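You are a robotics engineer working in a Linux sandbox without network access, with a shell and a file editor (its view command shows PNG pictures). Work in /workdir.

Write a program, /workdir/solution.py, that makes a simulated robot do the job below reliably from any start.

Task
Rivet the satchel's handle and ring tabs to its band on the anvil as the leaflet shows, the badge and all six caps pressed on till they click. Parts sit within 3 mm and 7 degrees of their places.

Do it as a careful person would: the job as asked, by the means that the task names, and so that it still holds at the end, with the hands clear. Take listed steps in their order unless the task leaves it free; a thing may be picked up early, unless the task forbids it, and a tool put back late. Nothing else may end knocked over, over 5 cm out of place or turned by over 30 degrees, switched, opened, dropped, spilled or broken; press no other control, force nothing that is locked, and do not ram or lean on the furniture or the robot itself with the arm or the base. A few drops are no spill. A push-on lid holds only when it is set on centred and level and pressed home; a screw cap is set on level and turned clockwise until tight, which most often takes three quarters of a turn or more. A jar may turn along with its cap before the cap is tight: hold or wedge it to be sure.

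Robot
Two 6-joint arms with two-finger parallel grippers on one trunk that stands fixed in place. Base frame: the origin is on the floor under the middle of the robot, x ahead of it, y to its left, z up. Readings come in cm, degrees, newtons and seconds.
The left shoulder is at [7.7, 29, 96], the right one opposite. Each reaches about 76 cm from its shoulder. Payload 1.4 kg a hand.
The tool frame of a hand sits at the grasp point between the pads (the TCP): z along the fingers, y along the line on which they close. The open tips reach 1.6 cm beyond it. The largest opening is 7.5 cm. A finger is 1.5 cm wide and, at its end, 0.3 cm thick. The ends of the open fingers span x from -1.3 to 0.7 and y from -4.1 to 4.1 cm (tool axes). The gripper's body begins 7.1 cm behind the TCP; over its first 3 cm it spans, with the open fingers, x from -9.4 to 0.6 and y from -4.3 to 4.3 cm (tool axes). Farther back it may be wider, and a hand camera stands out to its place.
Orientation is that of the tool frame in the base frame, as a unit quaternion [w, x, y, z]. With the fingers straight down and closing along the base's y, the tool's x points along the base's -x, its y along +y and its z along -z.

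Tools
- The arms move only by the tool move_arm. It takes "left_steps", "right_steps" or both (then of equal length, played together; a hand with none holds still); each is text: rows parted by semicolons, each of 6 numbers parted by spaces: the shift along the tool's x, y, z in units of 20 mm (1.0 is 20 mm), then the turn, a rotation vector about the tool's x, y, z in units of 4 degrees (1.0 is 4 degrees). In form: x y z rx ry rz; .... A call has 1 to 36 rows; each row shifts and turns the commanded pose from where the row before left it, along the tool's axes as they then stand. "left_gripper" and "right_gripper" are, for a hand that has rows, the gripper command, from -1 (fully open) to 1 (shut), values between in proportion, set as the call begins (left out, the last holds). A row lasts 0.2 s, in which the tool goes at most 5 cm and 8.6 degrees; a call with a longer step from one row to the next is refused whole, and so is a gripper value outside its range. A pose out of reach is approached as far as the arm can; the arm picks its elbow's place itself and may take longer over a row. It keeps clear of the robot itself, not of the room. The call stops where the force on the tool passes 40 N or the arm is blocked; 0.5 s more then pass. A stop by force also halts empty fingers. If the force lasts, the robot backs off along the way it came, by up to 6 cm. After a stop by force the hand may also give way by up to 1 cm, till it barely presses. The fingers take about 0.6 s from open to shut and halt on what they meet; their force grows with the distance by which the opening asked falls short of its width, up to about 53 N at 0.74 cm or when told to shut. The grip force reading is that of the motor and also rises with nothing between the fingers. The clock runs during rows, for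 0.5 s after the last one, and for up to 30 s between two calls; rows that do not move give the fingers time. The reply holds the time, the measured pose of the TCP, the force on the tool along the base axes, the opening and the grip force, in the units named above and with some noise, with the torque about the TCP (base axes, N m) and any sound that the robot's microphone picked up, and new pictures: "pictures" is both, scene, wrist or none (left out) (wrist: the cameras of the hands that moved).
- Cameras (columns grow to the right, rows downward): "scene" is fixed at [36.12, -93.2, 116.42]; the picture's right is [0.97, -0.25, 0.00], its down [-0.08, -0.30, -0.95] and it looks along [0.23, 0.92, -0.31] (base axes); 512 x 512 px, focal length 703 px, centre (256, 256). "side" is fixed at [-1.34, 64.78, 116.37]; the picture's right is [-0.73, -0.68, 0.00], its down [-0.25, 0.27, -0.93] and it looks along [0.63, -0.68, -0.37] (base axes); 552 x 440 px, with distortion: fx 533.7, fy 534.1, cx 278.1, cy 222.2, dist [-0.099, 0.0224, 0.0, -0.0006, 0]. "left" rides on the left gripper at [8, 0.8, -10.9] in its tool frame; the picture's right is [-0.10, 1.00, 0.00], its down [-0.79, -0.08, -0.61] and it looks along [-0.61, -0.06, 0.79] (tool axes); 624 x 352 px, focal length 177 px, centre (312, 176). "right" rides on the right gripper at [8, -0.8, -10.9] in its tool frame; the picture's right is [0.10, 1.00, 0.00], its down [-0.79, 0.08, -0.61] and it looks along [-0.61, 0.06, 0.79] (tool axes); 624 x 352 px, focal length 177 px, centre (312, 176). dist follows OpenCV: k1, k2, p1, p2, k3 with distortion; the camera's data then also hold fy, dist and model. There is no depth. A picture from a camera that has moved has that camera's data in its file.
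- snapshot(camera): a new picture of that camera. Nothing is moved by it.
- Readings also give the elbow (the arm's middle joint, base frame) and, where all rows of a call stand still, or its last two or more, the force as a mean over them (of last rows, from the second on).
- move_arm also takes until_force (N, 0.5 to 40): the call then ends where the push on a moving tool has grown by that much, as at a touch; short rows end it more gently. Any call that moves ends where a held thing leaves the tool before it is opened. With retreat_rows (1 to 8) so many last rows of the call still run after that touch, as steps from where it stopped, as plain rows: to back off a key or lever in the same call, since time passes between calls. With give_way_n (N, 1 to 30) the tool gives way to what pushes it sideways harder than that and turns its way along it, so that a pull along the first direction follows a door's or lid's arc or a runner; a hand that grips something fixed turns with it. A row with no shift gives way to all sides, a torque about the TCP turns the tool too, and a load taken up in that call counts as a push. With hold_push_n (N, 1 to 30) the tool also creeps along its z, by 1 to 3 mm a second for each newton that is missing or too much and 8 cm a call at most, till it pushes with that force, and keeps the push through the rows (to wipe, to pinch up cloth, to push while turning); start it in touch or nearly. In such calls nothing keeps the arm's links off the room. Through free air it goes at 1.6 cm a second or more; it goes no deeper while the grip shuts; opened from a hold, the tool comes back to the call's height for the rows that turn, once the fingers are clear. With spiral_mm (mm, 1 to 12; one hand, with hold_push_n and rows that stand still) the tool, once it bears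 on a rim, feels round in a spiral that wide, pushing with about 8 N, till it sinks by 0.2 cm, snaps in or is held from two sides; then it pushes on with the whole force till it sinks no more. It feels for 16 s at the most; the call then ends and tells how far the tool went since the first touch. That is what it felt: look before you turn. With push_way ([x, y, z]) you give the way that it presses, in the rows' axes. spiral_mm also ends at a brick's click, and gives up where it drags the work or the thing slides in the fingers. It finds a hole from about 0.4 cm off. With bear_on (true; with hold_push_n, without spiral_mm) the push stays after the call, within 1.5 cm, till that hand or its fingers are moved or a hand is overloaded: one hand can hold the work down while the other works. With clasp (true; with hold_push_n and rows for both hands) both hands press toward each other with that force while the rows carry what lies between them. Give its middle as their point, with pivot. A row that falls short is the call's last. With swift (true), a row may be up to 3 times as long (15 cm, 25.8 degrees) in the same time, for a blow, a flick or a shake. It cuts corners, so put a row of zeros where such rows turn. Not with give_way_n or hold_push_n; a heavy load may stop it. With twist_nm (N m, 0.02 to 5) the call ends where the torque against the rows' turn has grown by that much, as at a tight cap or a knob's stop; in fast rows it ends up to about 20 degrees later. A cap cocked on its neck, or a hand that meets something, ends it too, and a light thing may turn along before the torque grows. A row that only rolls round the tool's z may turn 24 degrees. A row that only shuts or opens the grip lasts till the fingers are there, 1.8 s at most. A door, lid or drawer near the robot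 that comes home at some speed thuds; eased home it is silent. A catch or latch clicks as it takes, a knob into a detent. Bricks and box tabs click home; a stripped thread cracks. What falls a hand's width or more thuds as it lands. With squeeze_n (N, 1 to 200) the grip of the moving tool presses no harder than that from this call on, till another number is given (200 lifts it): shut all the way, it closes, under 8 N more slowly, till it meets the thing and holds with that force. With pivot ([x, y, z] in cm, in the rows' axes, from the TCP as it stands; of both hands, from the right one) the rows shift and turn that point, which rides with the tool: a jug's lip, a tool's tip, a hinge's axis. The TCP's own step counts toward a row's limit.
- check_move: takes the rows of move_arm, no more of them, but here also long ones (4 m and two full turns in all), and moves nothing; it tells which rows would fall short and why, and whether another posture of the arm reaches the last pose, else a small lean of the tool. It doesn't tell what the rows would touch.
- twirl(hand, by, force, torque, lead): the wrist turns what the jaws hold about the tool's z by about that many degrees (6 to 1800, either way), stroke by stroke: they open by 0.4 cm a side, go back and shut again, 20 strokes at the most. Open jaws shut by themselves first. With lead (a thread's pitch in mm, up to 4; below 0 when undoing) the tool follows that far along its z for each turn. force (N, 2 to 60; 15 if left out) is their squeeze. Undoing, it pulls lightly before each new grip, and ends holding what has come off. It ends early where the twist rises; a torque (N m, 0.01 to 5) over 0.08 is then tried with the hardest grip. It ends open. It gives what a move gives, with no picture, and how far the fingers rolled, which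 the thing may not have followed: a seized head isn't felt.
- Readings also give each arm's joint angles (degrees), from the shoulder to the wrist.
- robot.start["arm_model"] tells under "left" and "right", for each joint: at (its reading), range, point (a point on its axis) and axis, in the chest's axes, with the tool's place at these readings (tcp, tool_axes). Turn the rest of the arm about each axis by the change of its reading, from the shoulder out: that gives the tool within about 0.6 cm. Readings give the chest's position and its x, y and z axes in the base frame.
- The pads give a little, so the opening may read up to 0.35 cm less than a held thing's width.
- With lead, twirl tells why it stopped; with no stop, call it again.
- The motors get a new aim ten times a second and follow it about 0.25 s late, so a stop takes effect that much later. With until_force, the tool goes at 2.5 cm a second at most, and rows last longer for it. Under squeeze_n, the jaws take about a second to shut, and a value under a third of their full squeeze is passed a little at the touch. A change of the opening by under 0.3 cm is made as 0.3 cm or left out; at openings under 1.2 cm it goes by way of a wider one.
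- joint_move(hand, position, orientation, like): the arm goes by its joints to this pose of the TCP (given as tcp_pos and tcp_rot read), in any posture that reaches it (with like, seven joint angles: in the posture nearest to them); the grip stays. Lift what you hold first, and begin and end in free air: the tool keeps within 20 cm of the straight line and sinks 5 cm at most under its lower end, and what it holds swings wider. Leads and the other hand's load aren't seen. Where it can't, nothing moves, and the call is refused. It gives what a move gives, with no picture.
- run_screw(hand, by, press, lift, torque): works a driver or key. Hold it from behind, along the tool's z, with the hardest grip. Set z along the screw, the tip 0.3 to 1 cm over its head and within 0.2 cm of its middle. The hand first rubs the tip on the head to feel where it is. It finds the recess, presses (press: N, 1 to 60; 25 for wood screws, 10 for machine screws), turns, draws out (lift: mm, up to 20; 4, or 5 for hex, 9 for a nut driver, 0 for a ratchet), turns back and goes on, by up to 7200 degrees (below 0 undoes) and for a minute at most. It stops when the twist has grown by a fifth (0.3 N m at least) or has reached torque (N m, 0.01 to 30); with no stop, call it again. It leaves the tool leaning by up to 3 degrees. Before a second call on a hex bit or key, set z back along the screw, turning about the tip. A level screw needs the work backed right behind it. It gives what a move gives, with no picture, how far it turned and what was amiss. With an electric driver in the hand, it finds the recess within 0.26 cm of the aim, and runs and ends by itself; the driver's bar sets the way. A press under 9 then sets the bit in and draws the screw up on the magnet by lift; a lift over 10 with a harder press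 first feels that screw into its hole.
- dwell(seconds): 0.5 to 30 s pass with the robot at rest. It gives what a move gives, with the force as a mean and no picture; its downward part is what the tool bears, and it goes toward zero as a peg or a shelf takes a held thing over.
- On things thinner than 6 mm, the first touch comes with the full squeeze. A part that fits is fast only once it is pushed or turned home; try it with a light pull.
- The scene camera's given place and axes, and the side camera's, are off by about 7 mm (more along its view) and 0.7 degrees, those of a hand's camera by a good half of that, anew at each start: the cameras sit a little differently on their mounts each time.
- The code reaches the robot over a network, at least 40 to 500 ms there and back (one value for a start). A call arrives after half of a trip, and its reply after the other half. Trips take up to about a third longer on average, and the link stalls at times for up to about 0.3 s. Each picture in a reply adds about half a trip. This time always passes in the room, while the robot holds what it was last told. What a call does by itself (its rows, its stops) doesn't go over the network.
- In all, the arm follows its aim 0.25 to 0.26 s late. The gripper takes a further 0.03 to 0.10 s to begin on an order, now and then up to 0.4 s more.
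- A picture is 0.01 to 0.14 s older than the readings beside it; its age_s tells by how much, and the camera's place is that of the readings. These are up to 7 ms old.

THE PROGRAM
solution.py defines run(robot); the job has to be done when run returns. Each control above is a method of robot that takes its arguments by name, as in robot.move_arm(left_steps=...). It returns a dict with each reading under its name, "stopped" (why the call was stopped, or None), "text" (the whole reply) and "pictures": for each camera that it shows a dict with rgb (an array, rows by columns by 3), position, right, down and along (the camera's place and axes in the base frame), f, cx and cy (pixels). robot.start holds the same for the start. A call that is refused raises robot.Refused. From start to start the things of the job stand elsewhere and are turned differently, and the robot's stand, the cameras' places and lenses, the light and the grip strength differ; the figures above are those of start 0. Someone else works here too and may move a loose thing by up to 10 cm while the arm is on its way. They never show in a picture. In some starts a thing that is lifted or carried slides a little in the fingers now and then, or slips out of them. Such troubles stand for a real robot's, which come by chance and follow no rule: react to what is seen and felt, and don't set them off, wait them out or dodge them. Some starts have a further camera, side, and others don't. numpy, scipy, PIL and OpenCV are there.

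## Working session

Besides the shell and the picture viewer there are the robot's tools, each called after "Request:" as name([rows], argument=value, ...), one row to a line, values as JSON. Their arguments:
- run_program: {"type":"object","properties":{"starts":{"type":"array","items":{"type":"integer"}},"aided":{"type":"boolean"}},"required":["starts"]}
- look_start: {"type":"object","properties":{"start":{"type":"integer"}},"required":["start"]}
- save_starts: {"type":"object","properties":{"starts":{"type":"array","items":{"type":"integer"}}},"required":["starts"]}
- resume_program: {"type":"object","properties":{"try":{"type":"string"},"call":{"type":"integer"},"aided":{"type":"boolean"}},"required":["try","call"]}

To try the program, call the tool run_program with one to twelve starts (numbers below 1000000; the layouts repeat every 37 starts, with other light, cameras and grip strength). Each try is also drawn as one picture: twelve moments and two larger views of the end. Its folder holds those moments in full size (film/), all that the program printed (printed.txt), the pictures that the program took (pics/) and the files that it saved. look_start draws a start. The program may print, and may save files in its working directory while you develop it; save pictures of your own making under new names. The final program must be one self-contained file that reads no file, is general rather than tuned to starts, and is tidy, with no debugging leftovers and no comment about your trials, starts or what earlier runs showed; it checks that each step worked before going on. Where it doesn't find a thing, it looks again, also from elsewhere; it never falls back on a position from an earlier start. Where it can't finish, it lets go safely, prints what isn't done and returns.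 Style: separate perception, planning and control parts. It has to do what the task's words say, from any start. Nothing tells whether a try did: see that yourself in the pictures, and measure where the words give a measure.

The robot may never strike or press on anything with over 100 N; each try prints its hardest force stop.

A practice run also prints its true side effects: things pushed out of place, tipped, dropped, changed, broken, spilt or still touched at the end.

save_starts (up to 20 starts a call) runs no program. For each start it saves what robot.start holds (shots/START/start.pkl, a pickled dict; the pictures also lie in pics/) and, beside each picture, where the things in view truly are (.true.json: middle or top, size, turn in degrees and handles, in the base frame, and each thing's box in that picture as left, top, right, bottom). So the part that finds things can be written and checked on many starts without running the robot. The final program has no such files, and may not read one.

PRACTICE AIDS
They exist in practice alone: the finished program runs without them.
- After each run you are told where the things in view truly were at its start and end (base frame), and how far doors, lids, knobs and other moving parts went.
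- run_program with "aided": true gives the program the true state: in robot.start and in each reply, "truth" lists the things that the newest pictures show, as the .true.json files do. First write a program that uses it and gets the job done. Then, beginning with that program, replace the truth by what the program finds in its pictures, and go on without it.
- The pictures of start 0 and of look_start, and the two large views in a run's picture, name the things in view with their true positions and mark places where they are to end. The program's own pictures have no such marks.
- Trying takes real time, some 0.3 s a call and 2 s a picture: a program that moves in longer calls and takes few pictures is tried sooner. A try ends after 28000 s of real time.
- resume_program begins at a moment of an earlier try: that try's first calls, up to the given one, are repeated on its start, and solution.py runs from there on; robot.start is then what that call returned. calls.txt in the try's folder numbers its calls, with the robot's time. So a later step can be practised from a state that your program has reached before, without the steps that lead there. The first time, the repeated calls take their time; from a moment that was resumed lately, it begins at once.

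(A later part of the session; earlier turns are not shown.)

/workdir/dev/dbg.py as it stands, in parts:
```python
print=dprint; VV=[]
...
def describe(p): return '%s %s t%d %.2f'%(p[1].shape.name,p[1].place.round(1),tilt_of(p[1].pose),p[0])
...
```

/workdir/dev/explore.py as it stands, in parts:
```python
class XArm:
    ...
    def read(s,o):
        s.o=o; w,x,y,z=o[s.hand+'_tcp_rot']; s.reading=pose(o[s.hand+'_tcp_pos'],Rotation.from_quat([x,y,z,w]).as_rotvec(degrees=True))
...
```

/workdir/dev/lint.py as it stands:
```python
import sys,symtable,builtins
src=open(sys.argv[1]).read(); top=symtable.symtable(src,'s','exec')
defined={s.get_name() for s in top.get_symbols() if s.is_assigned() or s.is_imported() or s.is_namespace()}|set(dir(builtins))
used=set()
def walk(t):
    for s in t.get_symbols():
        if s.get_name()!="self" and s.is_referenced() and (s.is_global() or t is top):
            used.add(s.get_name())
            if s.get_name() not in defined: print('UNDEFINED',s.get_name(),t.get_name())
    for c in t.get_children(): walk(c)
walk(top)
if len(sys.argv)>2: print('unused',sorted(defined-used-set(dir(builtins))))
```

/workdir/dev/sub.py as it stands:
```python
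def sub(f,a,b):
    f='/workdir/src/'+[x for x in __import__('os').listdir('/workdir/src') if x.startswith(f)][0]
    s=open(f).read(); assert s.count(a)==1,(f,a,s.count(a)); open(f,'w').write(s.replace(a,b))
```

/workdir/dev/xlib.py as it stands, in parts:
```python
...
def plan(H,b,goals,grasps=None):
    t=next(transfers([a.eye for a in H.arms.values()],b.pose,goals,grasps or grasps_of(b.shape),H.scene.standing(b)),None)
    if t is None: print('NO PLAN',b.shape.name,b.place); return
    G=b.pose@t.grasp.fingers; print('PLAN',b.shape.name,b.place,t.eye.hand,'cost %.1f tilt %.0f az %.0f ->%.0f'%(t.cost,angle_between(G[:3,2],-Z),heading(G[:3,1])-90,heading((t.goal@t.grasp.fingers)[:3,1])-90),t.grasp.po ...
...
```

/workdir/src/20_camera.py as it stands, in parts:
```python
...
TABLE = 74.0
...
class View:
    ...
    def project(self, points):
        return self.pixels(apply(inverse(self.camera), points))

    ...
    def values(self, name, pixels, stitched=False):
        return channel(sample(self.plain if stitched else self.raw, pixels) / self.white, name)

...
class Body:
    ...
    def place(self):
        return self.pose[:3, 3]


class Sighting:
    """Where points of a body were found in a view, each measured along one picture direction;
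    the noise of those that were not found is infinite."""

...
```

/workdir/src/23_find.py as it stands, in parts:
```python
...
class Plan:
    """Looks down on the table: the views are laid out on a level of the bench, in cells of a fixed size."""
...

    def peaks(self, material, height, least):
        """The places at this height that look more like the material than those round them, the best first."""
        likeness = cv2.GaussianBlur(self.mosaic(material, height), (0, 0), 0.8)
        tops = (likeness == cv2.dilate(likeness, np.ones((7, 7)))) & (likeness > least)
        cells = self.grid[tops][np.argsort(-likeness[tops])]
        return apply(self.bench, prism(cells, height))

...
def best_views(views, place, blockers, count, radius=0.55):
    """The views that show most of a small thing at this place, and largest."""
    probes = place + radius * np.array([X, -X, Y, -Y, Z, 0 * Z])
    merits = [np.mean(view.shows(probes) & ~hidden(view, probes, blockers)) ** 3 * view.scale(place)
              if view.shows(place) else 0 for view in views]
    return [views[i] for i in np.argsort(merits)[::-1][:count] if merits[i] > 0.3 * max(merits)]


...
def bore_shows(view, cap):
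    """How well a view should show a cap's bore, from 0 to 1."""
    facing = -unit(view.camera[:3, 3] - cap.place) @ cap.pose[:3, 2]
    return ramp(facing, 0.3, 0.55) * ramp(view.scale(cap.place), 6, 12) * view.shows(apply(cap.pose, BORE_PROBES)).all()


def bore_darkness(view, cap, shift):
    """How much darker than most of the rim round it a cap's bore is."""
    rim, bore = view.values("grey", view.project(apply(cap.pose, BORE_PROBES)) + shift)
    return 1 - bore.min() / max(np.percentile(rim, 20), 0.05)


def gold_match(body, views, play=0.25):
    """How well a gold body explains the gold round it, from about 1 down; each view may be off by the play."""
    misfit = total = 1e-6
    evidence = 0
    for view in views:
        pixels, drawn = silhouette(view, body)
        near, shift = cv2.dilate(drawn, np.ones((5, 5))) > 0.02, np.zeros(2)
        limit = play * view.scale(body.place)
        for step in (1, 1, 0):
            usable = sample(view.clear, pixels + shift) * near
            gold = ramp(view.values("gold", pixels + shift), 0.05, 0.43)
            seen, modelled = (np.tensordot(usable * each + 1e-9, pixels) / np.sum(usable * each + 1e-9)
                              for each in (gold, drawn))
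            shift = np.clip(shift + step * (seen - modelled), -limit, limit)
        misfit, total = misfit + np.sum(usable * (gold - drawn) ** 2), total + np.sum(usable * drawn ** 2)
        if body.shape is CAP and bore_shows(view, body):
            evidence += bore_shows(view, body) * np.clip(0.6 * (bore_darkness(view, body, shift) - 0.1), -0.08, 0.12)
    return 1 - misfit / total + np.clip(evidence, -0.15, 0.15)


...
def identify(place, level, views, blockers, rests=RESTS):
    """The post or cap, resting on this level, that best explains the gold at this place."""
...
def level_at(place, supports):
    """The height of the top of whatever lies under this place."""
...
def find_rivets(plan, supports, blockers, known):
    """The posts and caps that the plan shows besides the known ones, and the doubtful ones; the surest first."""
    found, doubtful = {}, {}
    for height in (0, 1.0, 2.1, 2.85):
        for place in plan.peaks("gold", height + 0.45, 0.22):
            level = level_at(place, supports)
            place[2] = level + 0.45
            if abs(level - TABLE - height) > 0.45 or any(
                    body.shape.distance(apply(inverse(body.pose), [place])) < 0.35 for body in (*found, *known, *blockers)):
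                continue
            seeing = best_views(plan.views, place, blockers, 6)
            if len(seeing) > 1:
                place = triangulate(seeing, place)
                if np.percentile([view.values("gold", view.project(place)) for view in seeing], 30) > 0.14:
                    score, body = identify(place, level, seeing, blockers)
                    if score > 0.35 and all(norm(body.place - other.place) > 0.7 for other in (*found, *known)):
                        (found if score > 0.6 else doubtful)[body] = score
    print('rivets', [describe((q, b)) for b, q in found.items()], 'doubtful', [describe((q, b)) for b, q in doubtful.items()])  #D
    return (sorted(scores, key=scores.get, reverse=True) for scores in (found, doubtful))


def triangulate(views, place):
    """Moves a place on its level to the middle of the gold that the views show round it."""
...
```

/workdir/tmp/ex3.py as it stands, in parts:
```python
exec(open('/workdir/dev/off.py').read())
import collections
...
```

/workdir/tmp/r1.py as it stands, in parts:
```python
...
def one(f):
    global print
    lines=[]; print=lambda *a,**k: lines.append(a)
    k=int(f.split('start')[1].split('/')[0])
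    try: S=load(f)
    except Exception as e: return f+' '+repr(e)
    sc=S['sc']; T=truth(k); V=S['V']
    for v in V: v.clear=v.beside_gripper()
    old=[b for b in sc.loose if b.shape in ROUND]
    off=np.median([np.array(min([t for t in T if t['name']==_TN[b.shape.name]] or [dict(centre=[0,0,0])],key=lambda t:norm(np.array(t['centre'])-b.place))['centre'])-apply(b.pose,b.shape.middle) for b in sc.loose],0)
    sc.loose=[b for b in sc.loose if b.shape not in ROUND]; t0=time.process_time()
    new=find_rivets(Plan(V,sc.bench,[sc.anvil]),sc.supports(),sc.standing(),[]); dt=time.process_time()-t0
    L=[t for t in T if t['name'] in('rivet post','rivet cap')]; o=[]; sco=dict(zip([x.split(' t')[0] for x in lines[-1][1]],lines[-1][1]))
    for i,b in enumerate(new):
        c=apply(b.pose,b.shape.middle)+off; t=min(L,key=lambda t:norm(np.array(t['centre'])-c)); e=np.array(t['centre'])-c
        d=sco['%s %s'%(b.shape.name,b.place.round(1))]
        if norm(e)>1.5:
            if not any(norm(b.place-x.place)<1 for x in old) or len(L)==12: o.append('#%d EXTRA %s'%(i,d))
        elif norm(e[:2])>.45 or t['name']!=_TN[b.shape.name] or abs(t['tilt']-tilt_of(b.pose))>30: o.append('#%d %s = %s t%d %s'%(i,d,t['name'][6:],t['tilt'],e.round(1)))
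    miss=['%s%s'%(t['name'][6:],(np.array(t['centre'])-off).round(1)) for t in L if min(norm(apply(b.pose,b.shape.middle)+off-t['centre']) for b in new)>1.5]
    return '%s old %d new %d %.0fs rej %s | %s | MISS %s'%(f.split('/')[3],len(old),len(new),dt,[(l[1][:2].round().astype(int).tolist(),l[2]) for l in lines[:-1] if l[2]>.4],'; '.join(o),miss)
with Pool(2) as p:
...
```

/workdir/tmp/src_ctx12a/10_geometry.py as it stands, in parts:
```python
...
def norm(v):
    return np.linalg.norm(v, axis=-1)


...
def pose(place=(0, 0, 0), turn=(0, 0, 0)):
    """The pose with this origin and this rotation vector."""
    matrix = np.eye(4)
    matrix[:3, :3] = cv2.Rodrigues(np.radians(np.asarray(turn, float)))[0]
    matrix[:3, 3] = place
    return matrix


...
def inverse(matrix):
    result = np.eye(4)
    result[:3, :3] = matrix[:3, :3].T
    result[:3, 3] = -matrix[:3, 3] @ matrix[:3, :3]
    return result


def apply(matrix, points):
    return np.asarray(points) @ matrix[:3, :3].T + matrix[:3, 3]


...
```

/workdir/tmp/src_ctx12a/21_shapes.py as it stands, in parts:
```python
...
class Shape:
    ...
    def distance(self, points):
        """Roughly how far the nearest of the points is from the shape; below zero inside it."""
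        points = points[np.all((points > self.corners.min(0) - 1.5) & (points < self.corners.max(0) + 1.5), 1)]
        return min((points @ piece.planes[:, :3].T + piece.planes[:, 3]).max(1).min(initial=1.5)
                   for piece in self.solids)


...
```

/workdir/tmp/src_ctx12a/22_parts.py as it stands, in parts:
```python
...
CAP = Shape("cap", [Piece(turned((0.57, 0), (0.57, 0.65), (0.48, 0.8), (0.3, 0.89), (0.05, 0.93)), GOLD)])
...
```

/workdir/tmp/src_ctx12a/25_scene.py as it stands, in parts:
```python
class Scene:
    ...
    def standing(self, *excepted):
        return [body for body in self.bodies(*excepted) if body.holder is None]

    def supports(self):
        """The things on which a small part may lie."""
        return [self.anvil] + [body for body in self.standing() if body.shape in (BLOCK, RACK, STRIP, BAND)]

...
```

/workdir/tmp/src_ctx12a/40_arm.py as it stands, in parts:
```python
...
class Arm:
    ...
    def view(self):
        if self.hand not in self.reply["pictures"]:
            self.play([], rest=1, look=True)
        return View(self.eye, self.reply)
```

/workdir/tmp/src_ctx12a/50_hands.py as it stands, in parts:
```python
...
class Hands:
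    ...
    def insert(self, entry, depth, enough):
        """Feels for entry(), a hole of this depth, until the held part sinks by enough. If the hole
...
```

```bash
cd /workdir && cat > tmp/p3.py <<'E'
import sys; sys.path.insert(0,'/workdir/dev')
from sub import sub
sub('23','''        if body.shape is CAP and bore_shows(view, body):
            evidence += bore_shows(view, body) * np.clip(0.6 * (bore_darkness(view, body, shift) - 0.1), -0.08, 0.12)
''','''        sharpness = body.shape is CAP and bore_shows(view, body)
        if sharpness:
            evidence += sharpness * np.clip(0.6 * (bore_darkness(view, body, shift) - 0.1 - 0.16 * sharpness), -0.08, 0.12)
''')
sub('23','''            if abs(level - TABLE - height) > 0.45 or any(
                    body.shape.distance(apply(inverse(body.pose), [place])) < 0.35 for body in (*found, *known, *blockers)):
                continue
            seeing = best_views(plan.views, place, blockers, 6)
            if len(seeing) > 1:
                place = triangulate(seeing, place)
                if np.percentile([view.values("gold", view.project(place)) for view in seeing], 30) > 0.14:
                    score, body = identify(place, level, seeing, blockers)
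                    if score > 0.35 and all(norm(body.place - other.place) > 0.7 for other in (*found, *known)):
                        (found if score > 0.6 else doubtful)[body] = score
    print('rivets', [describe((q, b)) for b, q in found.items()], 'doubtful', [describe((q, b)) for b, q in doubtful.items()])  #D
    return (sorted(scores, key=scores.get, reverse=True) for scores in (found, doubtful))
''','''            if level is None or not plan.is_ours(place) or any(
                    body.shape.distance(apply(inverse(body.pose), [place])) < 0.35 for body in (*known, *blockers)):
                continue
            seeing = best_views(plan.views, place, blockers, 6)
            if len(seeing) > 1:
                place = triangulate(seeing, place)
                if np.percentile([view.values("gold", view.project(place)) for view in seeing], 30) > 0.14:
                    options.append(identify(place, level, seeing, blockers))
    found = []
    for score, body in sorted(options, key=lambda pair: -pair[0]):
        if score > 0.45 and all(norm((body.middle - other.middle)[:2]) > 0.95 for other in (*known, *dict(found))):
            found.append((body, score))
    print('rivets', [describe((q, b)) for b, q in found])  #D
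    return found
''')
sub('23','''    """The posts and caps that the plan shows besides the known ones, and the doubtful ones; the surest first."""
    found, doubtful = {}, {}
    for height in (0, 1.0, 2.1, 2.85):
        for place in plan.peaks("gold", height + 0.45, 0.22):
            level = level_at(place, supports)
            place[2] = level + 0.45
''','''    """The posts and caps that the plan shows besides the known ones, with their scores; the surest first."""
    options = []
    for height in (0, 1.0, 2.1, 2.85):
        for place in plan.peaks("gold", height + 0.45, 0.22):
            levels = (level_at(place + step, supports) for step in 0.45 * np.array([0 * X, X, -X, Y, -Y]))
            level = next((level for level in levels if abs(level - TABLE - height) < 0.45), None)
            place[2] = (level or 0) + 0.45
''')
sub('23','''    def peaks(self, material, height, least):''','''    def is_ours(self, place):
        """Whether a small part at this place belongs to the job, and not to the one beside it."""
        x, y, _ = apply(inverse(self.bench), place)
        return x > -23 and y < 33

    def peaks(self, material, height, least):''')
sub('20','''        return self.pose[:3, 3]
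''','''        return self.pose[:3, 3]

    @property
    def middle(self):
        return apply(self.pose, self.shape.middle)
''')
E
python3 tmp/p3.py; python3 - <<'E'
s=open('/workdir/tmp/r1.py').read()
s=s.replace("new=find_rivets(Plan(V,sc.bench,[sc.anvil]),sc.supports(),sc.standing(),[]); dt","FS=dict(find_rivets(Plan(V,sc.bench,[sc.anvil]),sc.supports(),sc.standing(),[])); new=list(FS); dt")
s=s.replace("; sco=dict(zip([x.split(' t')[0] for x in lines[-1][1]],lines[-1][1]))","").replace("d=sco['%s %s'%(b.shape.name,b.place.round(1))]","d=describe((FS[b],b))")
s=s.replace("if not any(norm(b.place-x.place)<1 for x in old) or len(L)==12: o.append('#%d EXTRA %s'%(i,d))","o.append('#%d EXTRA%s %s'%(i,'?'*(len(L)<12),d))")
s=s.replace("[(l[1][:2].round().astype(int).tolist(),l[2]) for l in lines[:-1] if l[2]>.4]","np.array(list(FS.values()))[9:]")
open('/workdir/tmp/r1.py','w').write(s)
E
ls runs/*/survey.pkl | wc -l; time python3 tmp/r1.py '04[2345]_start*'; python3 tmp/ex3.py | tail -5
```

```text
42
042_start0 old 12 new 12 6s rej [0.83 0.82 0.82] | #3 EXTRA? cap [ 35.4 -17.5  74. ] t0 0.93; #6 cap [47.8  7.3 74.2] t0 0.87 = cap t90 [-0.2 -0.  -0.1] | MISS []
042_start1 old 10 new 10 5s rej [0.7] | #2 EXTRA? cap [28.3  1.7 74. ] t0 0.95 | MISS ['post[27.8 -3.9 74.8]', 'post[39.9 -0.3 75.6]']
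042_start16 old 11 new 11 6s rej [0.82 0.71] | #3 EXTRA? cap [27.3 -7.9 74.1] t0 0.96 | MISS ['cap[ 49.1 -23.1  74.5]']
042_start2 old 12 new 12 6s rej [0.77 0.71 0.68] | #1 EXTRA? cap [ 48.4 -14.3  75.2] t0 0.97; #7 post [ 26.6 -23.7  74.1] t0 0.87 = post t0 [ 0.5  0.3 -0.1] | MISS []
042_start21 old 11 new 12 8s rej [0.7  0.67 0.61] | #0 EXTRA? cap [ 38.7 -26.7  75.2] t0 0.99; #7 cap [ 28.2 -22.4  74.5] t90 0.86 = cap t0 [ 0.2 -0.2 -0.1]; #11 cap [ 29.2 -27.7  74.9] t179 0.61 = post t0 [ 0.2 -0.1  0.4] | MISS []
042_start25 old 10 new 12 8s rej [0.61 0.6  0.5 ] | #5 EXTRA? post [ 44.2 -25.2  74. ] t0 0.90; #7 EXTRA? post [ 48.6 -22.8  74. ] t0 0.86; #8 post [64.4 -3.1 74. ] t0 0.84 = post t0 [ 0.1  0.5 -0. ]; #9 EXTRA? post [51.2  1.9 74. ] t0 0.61; #10 EXTRA? post [ 55. -25.  74.] t0 0.60 | MISS []
042_start3 old 12 new 12 8s rej [0.81 0.8  0.74] | #4 EXTRA? cap [36.6  9.4 74. ] t0 0.96 | MISS []
042_start31 old 11 new 12 8s rej [0.73 0.56 0.46] | #0 EXTRA? cap [45.  10.9 74. ] t0 0.98; #5 post [ 37.7 -19.9  74. ] t0 0.88 = post t0 [ 0.2  0.4 -0. ] | MISS []
042_start4 old 9 new 12 9s rej [0.83 0.79 0.76] | #0 EXTRA? cap [36.8 -2.8 74. ] t0 0.99 | MISS []
042_start5 old 12 new 12 8s rej [0.74 0.69 0.58] | #3 EXTRA? cap [38.   4.6 74. ] t0 0.93 | MISS []
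042_start8 old 11 new 12 9s rej [0.81 0.76 0.69] | #0 EXTRA? cap [29.3 -8.4 75.3] t0 0.98 | MISS []
042_start9 old 11 new 11 8s rej [0.71 0.68] | #4 EXTRA? cap [61.1 -9.3 74. ] t0 0.94; #7 cap [60.3  2.5 74.4] t90 0.88 = cap t0 [-0.1 -0.2  0. ] | MISS ['cap[51.3 16.7 74.5]']
045_start10 old 12 new 12 7s rej [0.86 0.85 0.72] | #7 EXTRA? cap [ 60.8 -21.7  74. ] t0 0.91 | MISS []
045_start13 old 11 new 12 7s rej [0.84 0.83 0.77] | #2 EXTRA? cap [ 40.3 -25.9  75.2] t0 0.97 | MISS []
045_start15 old 11 new 12 7s rej [0.78 0.76 0.76] | #5 EXTRA? post [ 53.  -18.4  74. ] t0 0.92; #7 EXTRA? cap [50.  -6.6 74. ] t0 0.88; #9 EXTRA? post [55.5 -8.4 74. ] t0 0.78; #10 EXTRA? post [59.2 -6.3 74. ] t0 0.76; #11 EXTRA? post [63.   1.7 73.9] t0 0.76 | MISS []
045_start3 old 12 new 12 7s rej [0.89 0.86 0.67] | #5 EXTRA? cap [36.5  9.4 74. ] t0 0.94 | MISS []
045_start6 old 12 new 12 6s rej [0.87 0.73 0.53] | #7 EXTRA? cap [23.6 -5.6 74. ] t0 0.90 | MISS []
045_start9 old 12 new 12 7s rej [0.88 0.77 0.75] | #0 EXTRA? cap [61.1 -9.3 74. ] t0 0.97; #9 cap [60.8  2.7 74.4] t90 0.88 = cap t0 [ 0.  -0.1  0. ] | MISS []
('post', 0) 93 margin [-0.11  0.15  0.23  0.29] score [0.42 0.69 0.85 0.91]
('cap', 90) 11 margin [0.02 0.02 0.06 0.11] score [0.93 0.95 0.98 1.02]
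('cap', 0) 214 margin [-0.13 -0.    0.03  0.04] score [0.7  0.81 0.96 0.98]
('post', 106) 14 margin [-0.22 -0.21 -0.15 -0.  ] score [0.48 0.51 0.58 0.68]
('cap', 180) 18 margin [-0.1  -0.06  0.12  0.13] score [0.8  0.88 1.   1.06]
real	1m9.627s
user	2m14.636s
sys	0m1.281s
```

```bash
cd /workdir && grep -n "TRAVEL\|TROUBLE" runs/045_start10/dev.txt | head -12 | cut -c1-330; n=$(grep -n "TRAVEL" runs/045_start10/dev.txt | head -1 | cut -d: -f1); sed -n "$((n-6)),$((n+6))p" runs/045_start10/dev.txt | cut -c1-200; grep -n "robot's body" runs/045_start10/log.txt | head -3 | cut -c1-200
```

```text
18:TROUBLE a post is not where it should be call 61
198:TROUBLE a badge is not where it should be call 313
208:TROUBLE a badge is not where it should be call 330
291:TROUBLE a badge is not where it should be call 621
306:TRAVEL ["right hand out of reach, approached as far as the arm can: row 1 (row 1: the arm would meet the robot's body; short by 1.9 cm and 0.0 degrees)"]
307:TROUBLE the right arm was stopped on its way call 637
427:TRAVEL ["right hand out of reach, approached as far as the arm can: row 1 (row 1: the arm would meet the robot's body; short by 1.6 cm and 0.0 degrees)"]
428:TROUBLE the right arm was stopped on its way call 758
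548:TRAVEL ["right hand out of reach, approached as far as the arm can: row 1 (row 1: the arm would meet the robot's body; short by 1.8 cm and 0.0 degrees)"]
549:TROUBLE the right arm was stopped on its way call 879
669:TRAVEL ["right hand out of reach, approached as far as the arm can: row 1 (row 1: the arm would meet the robot's body; short by 1.8 cm and 0.0 degrees)"]
670:TROUBLE the right arm was stopped on its way call 1000
  refused right right hand would fall short: row 1, 2, 3, 4, 5, 6, 7 (row 1: the arm would meet the robot's body; short by 1.9 cm and 0.0 degrees; another posture of 
  refused right right hand would fall short: row 1, 2, 3, 4, 5, 6 (row 1: the arm would meet the robot's body; short by 1.9 cm and 0.0 degrees; another posture of the
  refused right right hand would fall short: row 1, 2, 3, 4, 6, 7 (row 1: the arm would meet the robot's body; short by 1.9 cm and 0.0 degrees; another posture of the
  refused right right hand would fall short: row 1, 2, 3, 4, 5, 6 (row 1: the arm would meet the robot's body; short by 1.9 cm and 0.0 degrees; another posture of the
  refused right right hand would fall short: row 1, 2, 3, 4, 5, 6 (row 1: the arm would meet the robot's body; short by 1.9 cm and 0.0 degrees; another posture of the
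  refused right right hand would fall short: row 1, 2, 3, 4, 6, 7, 8, 10 (row 1: the arm would meet the robot's body; short by 1.9 cm and 0.0 degrees; another posture
TRAVEL ["right hand out of reach, approached as far as the arm can: row 1 (row 1: the arm would meet the robot's body; short by 1.9 cm and 0.0 degrees)"]
TROUBLE the right arm was stopped on its way call 637
  refused right right hand would fall short: row 1, 2, 3, 4 (row 1: the arm would meet the robot's body; short by 1.9 cm and 0.0 degrees; another posture of the arm r
  refused right right hand would fall short: row 1, 2, 3, 4 (row 1: the arm would meet the robot's body; short by 1.9 cm and 0.0 degrees; another posture of the arm r
  refused right right hand would fall short: row 1, 2, 3, 4 (row 1: the arm would meet the robot's body; short by 1.9 cm and 0.0 degrees; another posture of the arm r
  refused right right hand would fall short: row 1, 2, 3, 4 (row 1: the arm would meet the robot's body; short by 1.9 cm and 0.0 degrees; another posture of the arm r
  refused right right hand would fall short: row 1, 2, 3, 4, 5 (row 1: the arm would meet the robot's body; short by 1.9 cm and 0.0 degrees; another posture of the ar
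11276:right hand out of reach, approached as far as the arm can: row 6 (row 6: the arm would meet the robot's body; short by 0.4 cm and 0.0 degrees)
11282:right hand would fall short: row 1, 2, 3, 4, 13, 14 (row 1: the arm would meet the robot's body; short by 1.9 cm and 0.0 degrees; another posture of the arm reaches the last pose)
11284:right hand would fall short: row 1, 2, 3, 4, 8, 14 (row 1: the arm would meet the robot's body; short by 1.9 cm and 0.0 degrees; another posture of the arm reaches the last pose)
```

```bash
cd /workdir && wc -l src/*.py && cat mk.sh && cat src/10*.py src/20*.py
```

```text
   177 src/10_geometry.py
   344 src/20_camera.py
   195 src/21_shapes.py
    74 src/22_parts.py
   361 src/23_find.py
    18 src/24_scene.py
    66 src/25_scene.py
   147 src/26_survey.py
   330 src/30_plan.py
   185 src/40_arm.py
   326 src/50_hands.py
   296 src/60_job.py
  2519 total
#!/bin/sh
cd /workdir; cat src/*.py dev/harness.py dev/dbg.py "$@" > solution.py; python3 -m py_compile solution.py
python3 dev/lint.py solution.py
"""Rivets a satchel's handle and ring tabs to its band on the anvil.

The file has four parts: geometry, perception, planning and control; the job at the end ties
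them together. Lengths are in cm, angles in degrees, and poses are 4 x 4 matrices.
"""
import collections
import contextlib
import functools
import heapq
import itertools

import cv2
import numpy as np
from scipy.linalg import block_diag
from scipy.spatial import ConvexHull
from scipy.spatial.transform import Rotation


class Trouble(Exception):
    """A step did not work, but may when it is tried again."""


# =============================================================================================
# Geometry
# =============================================================================================

X, Y, Z = np.eye(3)


def norm(v):
    return np.linalg.norm(v, axis=-1)


def dot(a, b):
    return np.sum(a * b, -1)


def unit(v):
    return v / np.maximum(norm(v), 1e-12)[..., None]


def wrap(angle, period=360.0):
    return (angle + period / 2) % period - period / 2


def heading(v):
    return np.degrees(np.arctan2(v[1], v[0]))


def angle_between(a, b):
    return np.degrees(np.arctan2(norm(np.cross(a, b)), np.dot(a, b)))


def pose(place=(0, 0, 0), turn=(0, 0, 0)):
    """The pose with this origin and this rotation vector."""
    matrix = np.eye(4)
    matrix[:3, :3] = cv2.Rodrigues(np.radians(np.asarray(turn, float)))[0]
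    matrix[:3, 3] = place
    return matrix


def frame(place, x, y, z):
    matrix = np.eye(4)
    matrix[:3] = np.column_stack([x, y, z, place])
    return matrix


def inverse(matrix):
    result = np.eye(4)
    result[:3, :3] = matrix[:3, :3].T
    result[:3, 3] = -matrix[:3, 3] @ matrix[:3, :3]
    return result


def apply(matrix, points):
    return np.asarray(points) @ matrix[:3, :3].T + matrix[:3, 3]


def turn_of(matrix):
    return Rotation.from_matrix(matrix[..., :3, :3]).as_rotvec(degrees=True)


def tilt_of(matrix):
    return angle_between(matrix[:3, 2], Z)


def shifted(matrix, shift):
    return pose(shift) @ matrix


def nudged(matrix, twist):
    """The pose shifted by twist[:3] and turned about its own origin by twist[3:], in outer axes."""
    result = pose(turn=twist[3:]) @ matrix
    result[:3, 3] = matrix[:3, 3] + twist[:3]
    return result


def twist_between(start, end):
    """The twist that nudges start to end."""
    return np.r_[end[:3, 3] - start[:3, 3], turn_of(end @ inverse(start))]


def levelled(matrix, like):
    """The pose with the height and the tilt of another."""
    return nudged(like, twist_between(like, matrix) * [1, 1, 0, 0, 0, 1])


def pointing(place, yaw, tilt=0.0, lean=0.0):
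    """A tool pose with the fingers down, tilted towards the heading yaw and leaning sideways."""
    return pose(place, yaw * Z) @ pose(turn=-lean * X) @ pose(turn=(180 - tilt) * Y)


class Kinematics:
    """The joints of one arm, as its readings describe them."""

    LIMITS = np.array([[-148, 173], [-88, 118], [14, 175], [-88, 88], [2, 178], [-118, 118]])
    SHOULDER, UPPER_ARM, FOREARM, WRIST, FLANGE = 2.0, 26.4, (24.5, 6.0), 7.4, (4.4, 16.63)
    LEDGE = (9.5, -10.3)  # the x and z of its edge, from the arm's base

    def __init__(self, hand, chest):
        self.sign = 1 if hand == "right" else -1
        self.base = np.asarray(chest) + [6.0, -30.0 * self.sign, 0]

    def chain(self, joints):
        """The tool's pose, and each joint's axis and a point on it."""
        links = [((0, 0, 0), self.sign * Z, 0), (self.SHOULDER * X, Y, 0),
                 (self.UPPER_ARM * Z, Y, 90), ((self.FOREARM[0], 0, self.FOREARM[1]), Y, 90),
                 (-self.WRIST * Z, -self.sign * X, 90), ((0, 0, 0), -self.sign * Z, 0)]
        link, axes, points = pose(self.base), [], []
        for (offset, axis, zero), angle in zip(links, joints):
            link = link @ pose(offset, axis * (angle - zero))
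            axes.append(link[:3, :3] @ axis)
            points.append(link[:3, 3])
        tool = link @ pose((-self.FLANGE[0], 0, -self.FLANGE[1]), 180 * Y)
        return tool, np.array(axes), np.array(points)

    def tool(self, joints):
        return self.chain(joints)[0]

    def joints(self, tool):
        """The joint angles for one or many tool poses; with the arm stretched out if too far."""
        x, _, z, place = np.moveaxis(tool[..., :3, :], -1, 0)
        wrist = place - self.FLANGE[0] * x - self.FLANGE[1] * z - self.base
        swing = np.arctan2(wrist[..., 1], wrist[..., 0])
        out = np.stack([np.cos(swing), np.sin(swing), 0 * swing], -1)
        pitch = np.arctan2(dot(z, out), z[..., 2]) % (2 * np.pi)
        lean = np.arcsin(np.clip(z[..., 1] * out[..., 0] - z[..., 0] * out[..., 1], -1, 1))
        back = np.cos(pitch)[..., None] * out - np.sin(pitch)[..., None] * Z
        roll = np.arctan2(dot(np.cross(back, x), z), dot(back, x))
        u = dot(wrist, out) - self.SHOULDER - self.WRIST * np.sin(pitch)
        v = wrist[..., 2] - self.WRIST * np.cos(pitch)
        a, b = self.UPPER_ARM, np.hypot(*self.FOREARM)
        bend = np.arccos(np.clip((u * u + v * v - a * a - b * b) / (2 * a * b), -1, 1))
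        lift = np.arctan2(u, v) - np.arctan2(b * np.sin(bend), a + b * np.cos(bend))
        elbow = bend + np.arctan2(self.FOREARM[1], self.FOREARM[0])
        return np.degrees(np.stack([self.sign * swing, lift, elbow, pitch - lift - elbow,
                                    np.pi / 2 - self.sign * lean, self.sign * roll], -1))

    def margins(self, joints):
        """How far each joint is from its limits."""
        return np.minimum(joints - self.LIMITS[:, 0], self.LIMITS[:, 1] - joints)

    def trunk_gap(self, tool):
        """How far the camera, the gripper and the fingers are from the ledge at the trunk's front."""
        balls = np.array([(8.8, -0.8 * self.sign, -12.2, 1), (-4.2, 0, -8.3, 1), (-1, 0, -1.4, 1)])
        beyond = balls @ tool[..., [0, 2], :].swapaxes(-1, -2) - self.base[[0, 2]] - self.LEDGE
        return np.min(norm(np.maximum(beyond, 0)) + np.minimum(beyond.max(-1), 0) - [2, 8.3, 3.6], -1)

    def loads(self, joints):
        """The torque of the arm's own weight on each joint, in N m."""
        tool, axes, points = self.chain(joints)
        masses = np.array([0, 1.2, 1.0, 0.45, 0.4, 0.7])
        centres = np.array([points[0], points[1:3].mean(0), points[2:4].mean(0), points[3],
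                            points[4], points[4] + 7 * tool[:3, 2]])
        beyond = np.triu(np.ones((6, 6))) * masses
        levers = beyond @ centres - beyond.sum(1)[:, None] * points
        return 0.0981 * (axes[:, 1] * levers[:, 0] - axes[:, 0] * levers[:, 1])


# =============================================================================================
# Perception
# =============================================================================================

TABLE = 74.0
FINGER_END = 1.6


class Eye:
    """The camera of one hand, and what is known of how its true pose differs from the read one.

    The differences are joint offsets, the joints' sag under the arm's weight, the camera's seat
    on its mount, and a shift of the whole arm.
    """

    SPREAD = np.r_[0.4, 0.8, 0.7, 2, 1.5, 2.5, 0.04, 0.07, 0.3, 0.5, [0.08] * 3, [0.2] * 3, 1, 0.4, 0.4]
    SAG = np.array([0.06, 0.08, 0.3, 0.7])  # degrees per N m

    def __init__(self, hand, start):
        self.hand = hand
        self.kinematics = Kinematics(hand, start["chest position"])
        self.grip = inverse(read_camera(start["pictures"][hand])) @ read_tool(start, hand)  # in the camera's axes
        self.errors = np.zeros(len(self.SPREAD))
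        self.lash = np.zeros(6)  # how far the joints trail their motors at present
        self.bench, self.white = pose((45, 0, TABLE)), None  # where to take the table's colour, and the last one

    def bend(self, joints):
        """How far the true joint angles are from the read ones."""
        sag = (self.SAG + self.errors[6:10]) * self.kinematics.loads(joints)[1:5]
        return self.errors[:6] + np.r_[0, sag, 0]

    def seat(self):
        return inverse(self.grip) @ pose(self.errors[10:13], self.errors[13:16])

    def camera(self, joints, slack=0):
        """The true camera pose, and how it is nudged by each joint and by each of the errors."""
        tool, axes, points = self.kinematics.chain(joints + self.bend(joints) + slack)
        camera = tool @ self.seat()
        by_joint = np.c_[np.radians(np.cross(axes, camera[:3, 3] - points)), axes].T
        by_sag = by_joint[:, 1:5] * self.kinematics.loads(joints)[1:5]
        by_errors = np.c_[by_joint, by_sag, np.kron(np.eye(2), camera[:3, :3]), np.eye(6, 3)]
        return shifted(camera, self.errors[16:]), by_joint, by_errors

    def fingers(self, joints):
        """The true pose of the fingers at these joint readings."""
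        tool = self.kinematics.tool(joints + self.bend(joints))
        return shifted(tool @ self.seat() @ self.grip, self.errors[16:])

    def joints_for(self, fingers):
        """The joint readings at which the fingers truly have this pose."""
        tool = shifted(fingers, -self.errors[16:]) @ inverse(self.seat() @ self.grip)
        true = self.kinematics.joints(tool)
        return true - self.bend(true - self.errors[:6])


def read_tool(reply, hand):
    turn = Rotation.from_quat(np.roll(reply[hand + "_tcp_rot"], -1))
    return pose(reply[hand + "_tcp_pos"], turn.as_rotvec(degrees=True))


def read_camera(picture):
    axes = np.column_stack([picture["right"], picture["down"], picture["along"]])
    return pose(picture["position"], turn_of(axes))


def hull(points):
    return cv2.convexHull(np.asarray(points, np.float32), returnPoints=False)[:, 0]


def fill(mask, outline, value=1):
    corners = np.round(np.clip(outline, -2000, 2000) * 16).astype(np.int32)
    cv2.fillConvexPoly(mask, corners[hull(outline)], value, shift=4)


def finger_solids(opening):
    """The two fingers in the tool frame, each as a stack of convex pieces."""
    # height above the tip, x of the slanted edge, y of the inner and of the outer face
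    sections = [(0, -0.52, 0.0, 0.27), (2.64, -2.77, 0.07, 0.75), (5, -5.03, 0.27, 1.74),
                (6.4, -9.4, 0.3, 2.1), (8.7, -9.4, 0.3, 2.5)]
    return [np.array([(x, side * (opening / 2 + y), FINGER_END - height)
                      for height, edge, *faces in pair for x in (edge, 0.7) for y in faces])
            for pair in zip(sections, sections[1:]) for side in (-1, 1)]


class View:
    """One picture of a hand camera, white-balanced on the table."""

    SLACK = np.array([0.07, 0.04, 0.06, 0.06, 0.07, 0.07])  # how far the joints may be from the model

    def __init__(self, eye, reply):
        picture = reply["pictures"][eye.hand]
        self.eye = eye
        self.focal = picture["f"]
        self.centre = np.array([picture["cx"], picture["cy"]]) - 0.5
        self.opening = reply[eye.hand + "_grip_width"]
        self.joints = eye.kinematics.joints(read_tool(reply, eye.hand)) + eye.lash
        self.slack = np.zeros(6)
        self.update()
        self.raw = picture["rgb"]
        self.balance()

    def balance(self):
        self.clear = self.beside_gripper()
        self.white = self.table_colour()

    def update(self):
        self.camera, self.by_slack, self.by_errors = self.eye.camera(self.joints, self.slack)

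    @property
    def fingers(self):
        return self.camera @ self.eye.grip

    def pixels(self, seen):
        """The pixels of points given in the camera's axes."""
        return seen[..., :2] / np.maximum(seen[..., 2:], 0.5) * self.focal + self.centre

    def project(self, points):
        return self.pixels(apply(inverse(self.camera), points))

    def rays(self, pixels):
        flat = (np.asarray(pixels) - self.centre) / self.focal
        return np.concatenate([flat, np.ones_like(flat[..., :1])], -1) @ self.camera[:3, :3].T

    def on_level(self, pixels, level):
        """The points at this height that the pixels show."""
        rays = self.rays(pixels)
        depth = (level - self.camera[2, 3]) / np.minimum(rays[..., 2:], -1e-3)
        return self.camera[:3, 3] + rays * depth

    def scale(self, points):
        """Pixels per cm at these points."""
        return self.focal / np.maximum((points - self.camera[:3, 3]) @ self.camera[:3, 2], 0.5)

    def beside_gripper(self, margin=2):
        mask = np.zeros(self.raw.shape[:2], np.uint8)
        body = np.array(list(itertools.product((-9.4, 0.7), (-4.6, 4.6), (-6.8, -10.0))))
        for solid in finger_solids(self.opening) + [body]:
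            fill(mask, self.pixels(apply(self.eye.grip, solid)))
        return 1 - cv2.dilate(mask, np.ones((2 * margin + 1,) * 2, np.uint8))

    def table_colour(self):
        """The commonest greyish colour where the table should be."""
        rows, columns = np.nonzero(self.clear[::4, ::4])
        spots = apply(inverse(self.eye.bench), self.on_level(np.c_[columns, rows] * 4.0, TABLE))
        colours = self.raw[rows * 4, columns * 4].astype(np.float32) + 1
        tint = np.log(colours[:, 2] / colours[:, 0])
        keep = np.all(abs(spots - 5 * Y) < (21, 35, np.inf), 1) & (abs(tint - 0.12) < 0.2) & (colours[:, 1] > 55)
        if keep.sum() < 50:
            return np.full(3, 130, np.float32) if self.eye.white is None else self.eye.white
        self.eye.white = np.median(colours[keep], 0)
        return self.eye.white

    def plain(self):
        """The picture without thin light lines, such as stitches."""
        return cv2.morphologyEx(self.raw, cv2.MORPH_OPEN, cv2.getStructuringElement(cv2.MORPH_ELLIPSE, (5, 5)))

    def values(self, name, pixels, stitched=False):
        return channel(sample(self.plain if stitched else self.raw, pixels) / self.white, name)

    def shows(self, points):
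        return sample(self.clear, self.project(points), cv2.INTER_NEAREST) > 0


def channel(colours, name):
    """White-balanced colours as "rgb", "grey", "red", "gold" or "brass"; the table is 1 or 0.
    Gold tells the metal from leather best, and brass puts its outline most truly."""
    red, green, blue = np.moveaxis(colours, -1, 0)
    if name == "grey":
        return (red + green + blue) / 3
    if name == "red":
        return (red - green) / (red + green + 0.15)
    if name == "gold":
        return 2 * ((green - blue) / (green + blue + 0.15) - 1.2 * channel(colours, "red"))
    if name == "brass":
        return (1.5 * green - 0.5 * red - blue) / (channel(colours, "grey") + 0.25)
    return colours


def sample(image, pixels, method=cv2.INTER_LINEAR):
    """The image's values at pixels of any array shape; zero outside it."""
    flat = np.asarray(pixels, np.float32).reshape(-1, 2)
    padded = np.resize(flat, (len(flat) // 512 + 1, 512, 2)) if len(flat) else np.zeros((1, 1, 2), np.float32)
    values = cv2.remap(image, padded, None, method).reshape(-1, *image.shape[2:])
    return values[:len(flat)].reshape(np.shape(pixels)[:-1] + image.shape[2:])


class Body:
    """A rigid thing: its shape, its pose, and how far that may be from a first guess."""

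    def __init__(self, shape, guess, spread=(0,) * 6):
        self.shape = shape
        self.pose = guess.copy()
        self.holder = None  # the eye of the hand that holds it; the pose is then in the tool frame
        self.berth = None  # where it last stood as a loose part
        self.examined = False
        self.expect(spread)

    def expect(self, spread, about=None):
        """Takes the pose as the guess; the spread is along and round the axes of this frame, if one is given."""
        about = pose(self.place) if about is None else about
        lever = np.radians(np.cross(about[:3, 3] - self.place, np.eye(3)))
        moves = np.kron(np.eye(2), about[:3, :3].T) @ np.block([[np.eye(3), lever], [np.zeros((3, 3)), np.eye(3)]])
        self.guess, self.weights = self.pose.copy(), moves.T @ np.diag(np.maximum(spread, 1e-4) ** -2.0) @ moves

    @property
    def place(self):
        return self.pose[:3, 3]

    @property
    def middle(self):
        return apply(self.pose, self.shape.middle)


class Sighting:
    """Where points of a body were found in a view, each measured along one picture direction;
    the noise of those that were not found is infinite."""

    def __init__(self, view, body, points, directions, pixels, noise):
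        self.view, self.body, self.points, self.directions = view, body, points, directions
        self.offsets = np.sum(directions * pixels, 1)
        self.noise = np.broadcast_to(noise, len(points))

    def linearise(self):
        """The misfit in pixels and its slopes by nudges of the camera and of the body."""
        view, body = self.view, self.body
        outer = view.fingers if body.holder is view.eye else np.eye(4)
        world = apply(outer @ body.pose, self.points)
        seen = apply(inverse(view.camera), world)
        misfit = np.sum(self.directions * view.pixels(seen), 1) - self.offsets
        depth = np.maximum(seen[:, 2:], 0.5)
        along = -np.sum(self.directions * seen[:, :2], 1, keepdims=True) / depth
        slope = (np.c_[self.directions, along] * view.focal / depth) @ view.camera[:3, :3].T
        by_camera = -np.c_[slope, np.radians(np.cross(world - view.camera[:3, 3], slope))]
        slope = slope @ outer[:3, :3]
        by_body = np.c_[slope, np.radians(np.cross(self.points @ body.pose[:3, :3].T, slope))]
        return misfit, by_camera * (body.holder is not view.eye), by_body

    def hits(self):
        """Which of the points were found where the body's pose puts them."""
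        return np.isfinite(self.noise) & (abs(self.linearise()[0]) < 1)


def adjust(sightings, bodies=(), views=(), eyes=(), tolerance=1.0, rounds=2):
    """Moves the given bodies, views and eyes to fit the sightings."""
    slots, size = {}, 0
    for item in (*bodies, *views, *eyes):
        width = len(Eye.SPREAD) if item in eyes else 6
        slots[item], size = np.arange(size, size + width), size + width
    prior = block_diag(*(body.weights for body in bodies), *[np.diag(View.SLACK ** -2.0)] * len(views),
                       *[np.diag(Eye.SPREAD ** -2.0)] * len(eyes))
    for _ in range(rounds):
        normal = prior.copy()
        gradient = prior @ np.concatenate([twist_between(b.guess, b.pose) for b in bodies]
                                          + [v.slack for v in views] + [e.errors for e in eyes])
        for sighting in sightings:
            view = sighting.view
            misfit, by_camera, by_body = sighting.linearise()
            blocks = [(slots[item], slope) for item, slope in (
                (sighting.body, by_body), (view, by_camera @ view.by_slack),
                (view.eye, by_camera @ view.by_errors)) if item in slots]
            if blocks:
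                index, slope = np.concatenate([b[0] for b in blocks]), np.hstack([b[1] for b in blocks])
                weight = sighting.noise ** -2.0 / (1 + (misfit / tolerance) ** 2)
                normal[np.ix_(index, index)] += slope.T @ (slope * weight[:, None])
                gradient[index] += slope.T @ (weight * misfit)
        step = -np.linalg.solve(normal, gradient)
        for body in bodies:
            body.pose = nudged(body.pose, step[slots[body]])
        for eye in eyes:
            eye.errors = eye.errors + step[slots[eye]]
        for view in views:
            view.slack = view.slack + step[slots[view]]
            view.update()


def gold_spots(view):
    """The middles of the gold patches that are about as big as a post or a cap."""
    gold = cv2.GaussianBlur(channel(view.raw / view.white, "gold"), (0, 0), 0.9)
    count, labels, boxes, _ = cv2.connectedComponentsWithStats((gold > 0.14).astype(np.uint8))
    spots = []
    for label in range(1, count):
        left, top, width, height, area = boxes[label]
        if area < 5 or max(width, height) > 60 or min(left, top) < 2:
            continue
        window = np.s_[top - 2:top + height + 2, left - 2:left + width + 2]
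        if view.clear[window].shape != (height + 4, width + 4) or not view.clear[window].all():
            continue
        patch = gold[window] * (labels[window] == label)
        weight = np.clip(patch / patch.max() * 2.5 - 0.5, 0, 1)
        rows, columns = np.indices(weight.shape)
        pixel = np.array([np.sum(weight * columns), np.sum(weight * rows)]) / weight.sum()
        pixel += [left - 2, top - 2]
        place = view.on_level(pixel, TABLE + 0.5)
        area = weight.sum() / view.scale(place) ** 2 / norm(view.rays(pixel))
        if patch.max() > 0.2 and 0.35 < area < 2.0 and 12 < place[0] < 82 and abs(place[1]) < 60:
            spots.append(pixel)
    return np.reshape(spots, (-1, 2))


def match_patterns(seen, known, reach):
    """Pairs points of two plane patterns that differ by a small shift, turn and scale."""
    seen, known = seen[:, 0] + 1j * seen[:, 1], known[:, 0] + 1j * known[:, 1]
    best, pairs = 0, []
    for a, b in zip(*np.nonzero(abs(seen[:, None] - known) < reach)):
        for scale, turn in itertools.product((0.92, 1, 1.08), np.radians(np.linspace(-1.2, 1.2, 7) * reach)):
            gaps = abs(((seen - seen[a]) * scale * np.exp(1j * turn) + known[b])[:, None] - known)
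            score = np.exp(-(gaps.min(1) / 1.2) ** 2).sum()
            if score > best:
                best = score
                pairs = [(i, j) for i, j in enumerate(gaps.argmin(1))
                         if gaps[i, j] < 1.5 and gaps[:, j].argmin() == i]
    return pairs if len(pairs) >= 3 else []


def calibrate_on_spots(views):
    """Finds the eyes' errors from how the small gold parts line up between views."""
    def sight(view, body, pixel):
        return Sighting(view, body, np.zeros((2, 3)), np.eye(2), np.array([pixel] * 2), 0.5)

    marks, sightings, done = [], [], []
    for view in views:
        view.update()
        pixels = gold_spots(view)
        known = sum(other.eye is view.eye for other in done)
        done.append(view)
        eyes = list({other.eye: 0 for other in done})
        pairs = []
        if marks and len(pixels):
            pairs = match_patterns(view.on_level(pixels, TABLE + 0.5), np.array([m.place for m in marks]),
                                   8.0 if known < 2 else 3.0)
        if pairs:
            adjust(sightings + [sight(view, marks[j], pixels[i]) for i, j in pairs], marks, done, eyes, 4.0, 4)
        for pixel in pixels:
            gaps = [norm(view.project(mark.place) - pixel) for mark in marks]
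            if not gaps or min(gaps) > 3 + 0.4 * view.scale(view.on_level(pixel, TABLE)):
                marks.append(Body(None, pose(view.on_level(pixel, TABLE + 0.45)), (5, 5, 0.3, 0, 0, 0)))
                gaps.append(0)
            sightings.append(sight(view, marks[np.argmin(gaps)], pixel))
        adjust(sightings, marks, done, eyes, 1.0, 2)
    adjust(sightings, marks, done, eyes, 0.7, 4)
    return marks, sightings
```

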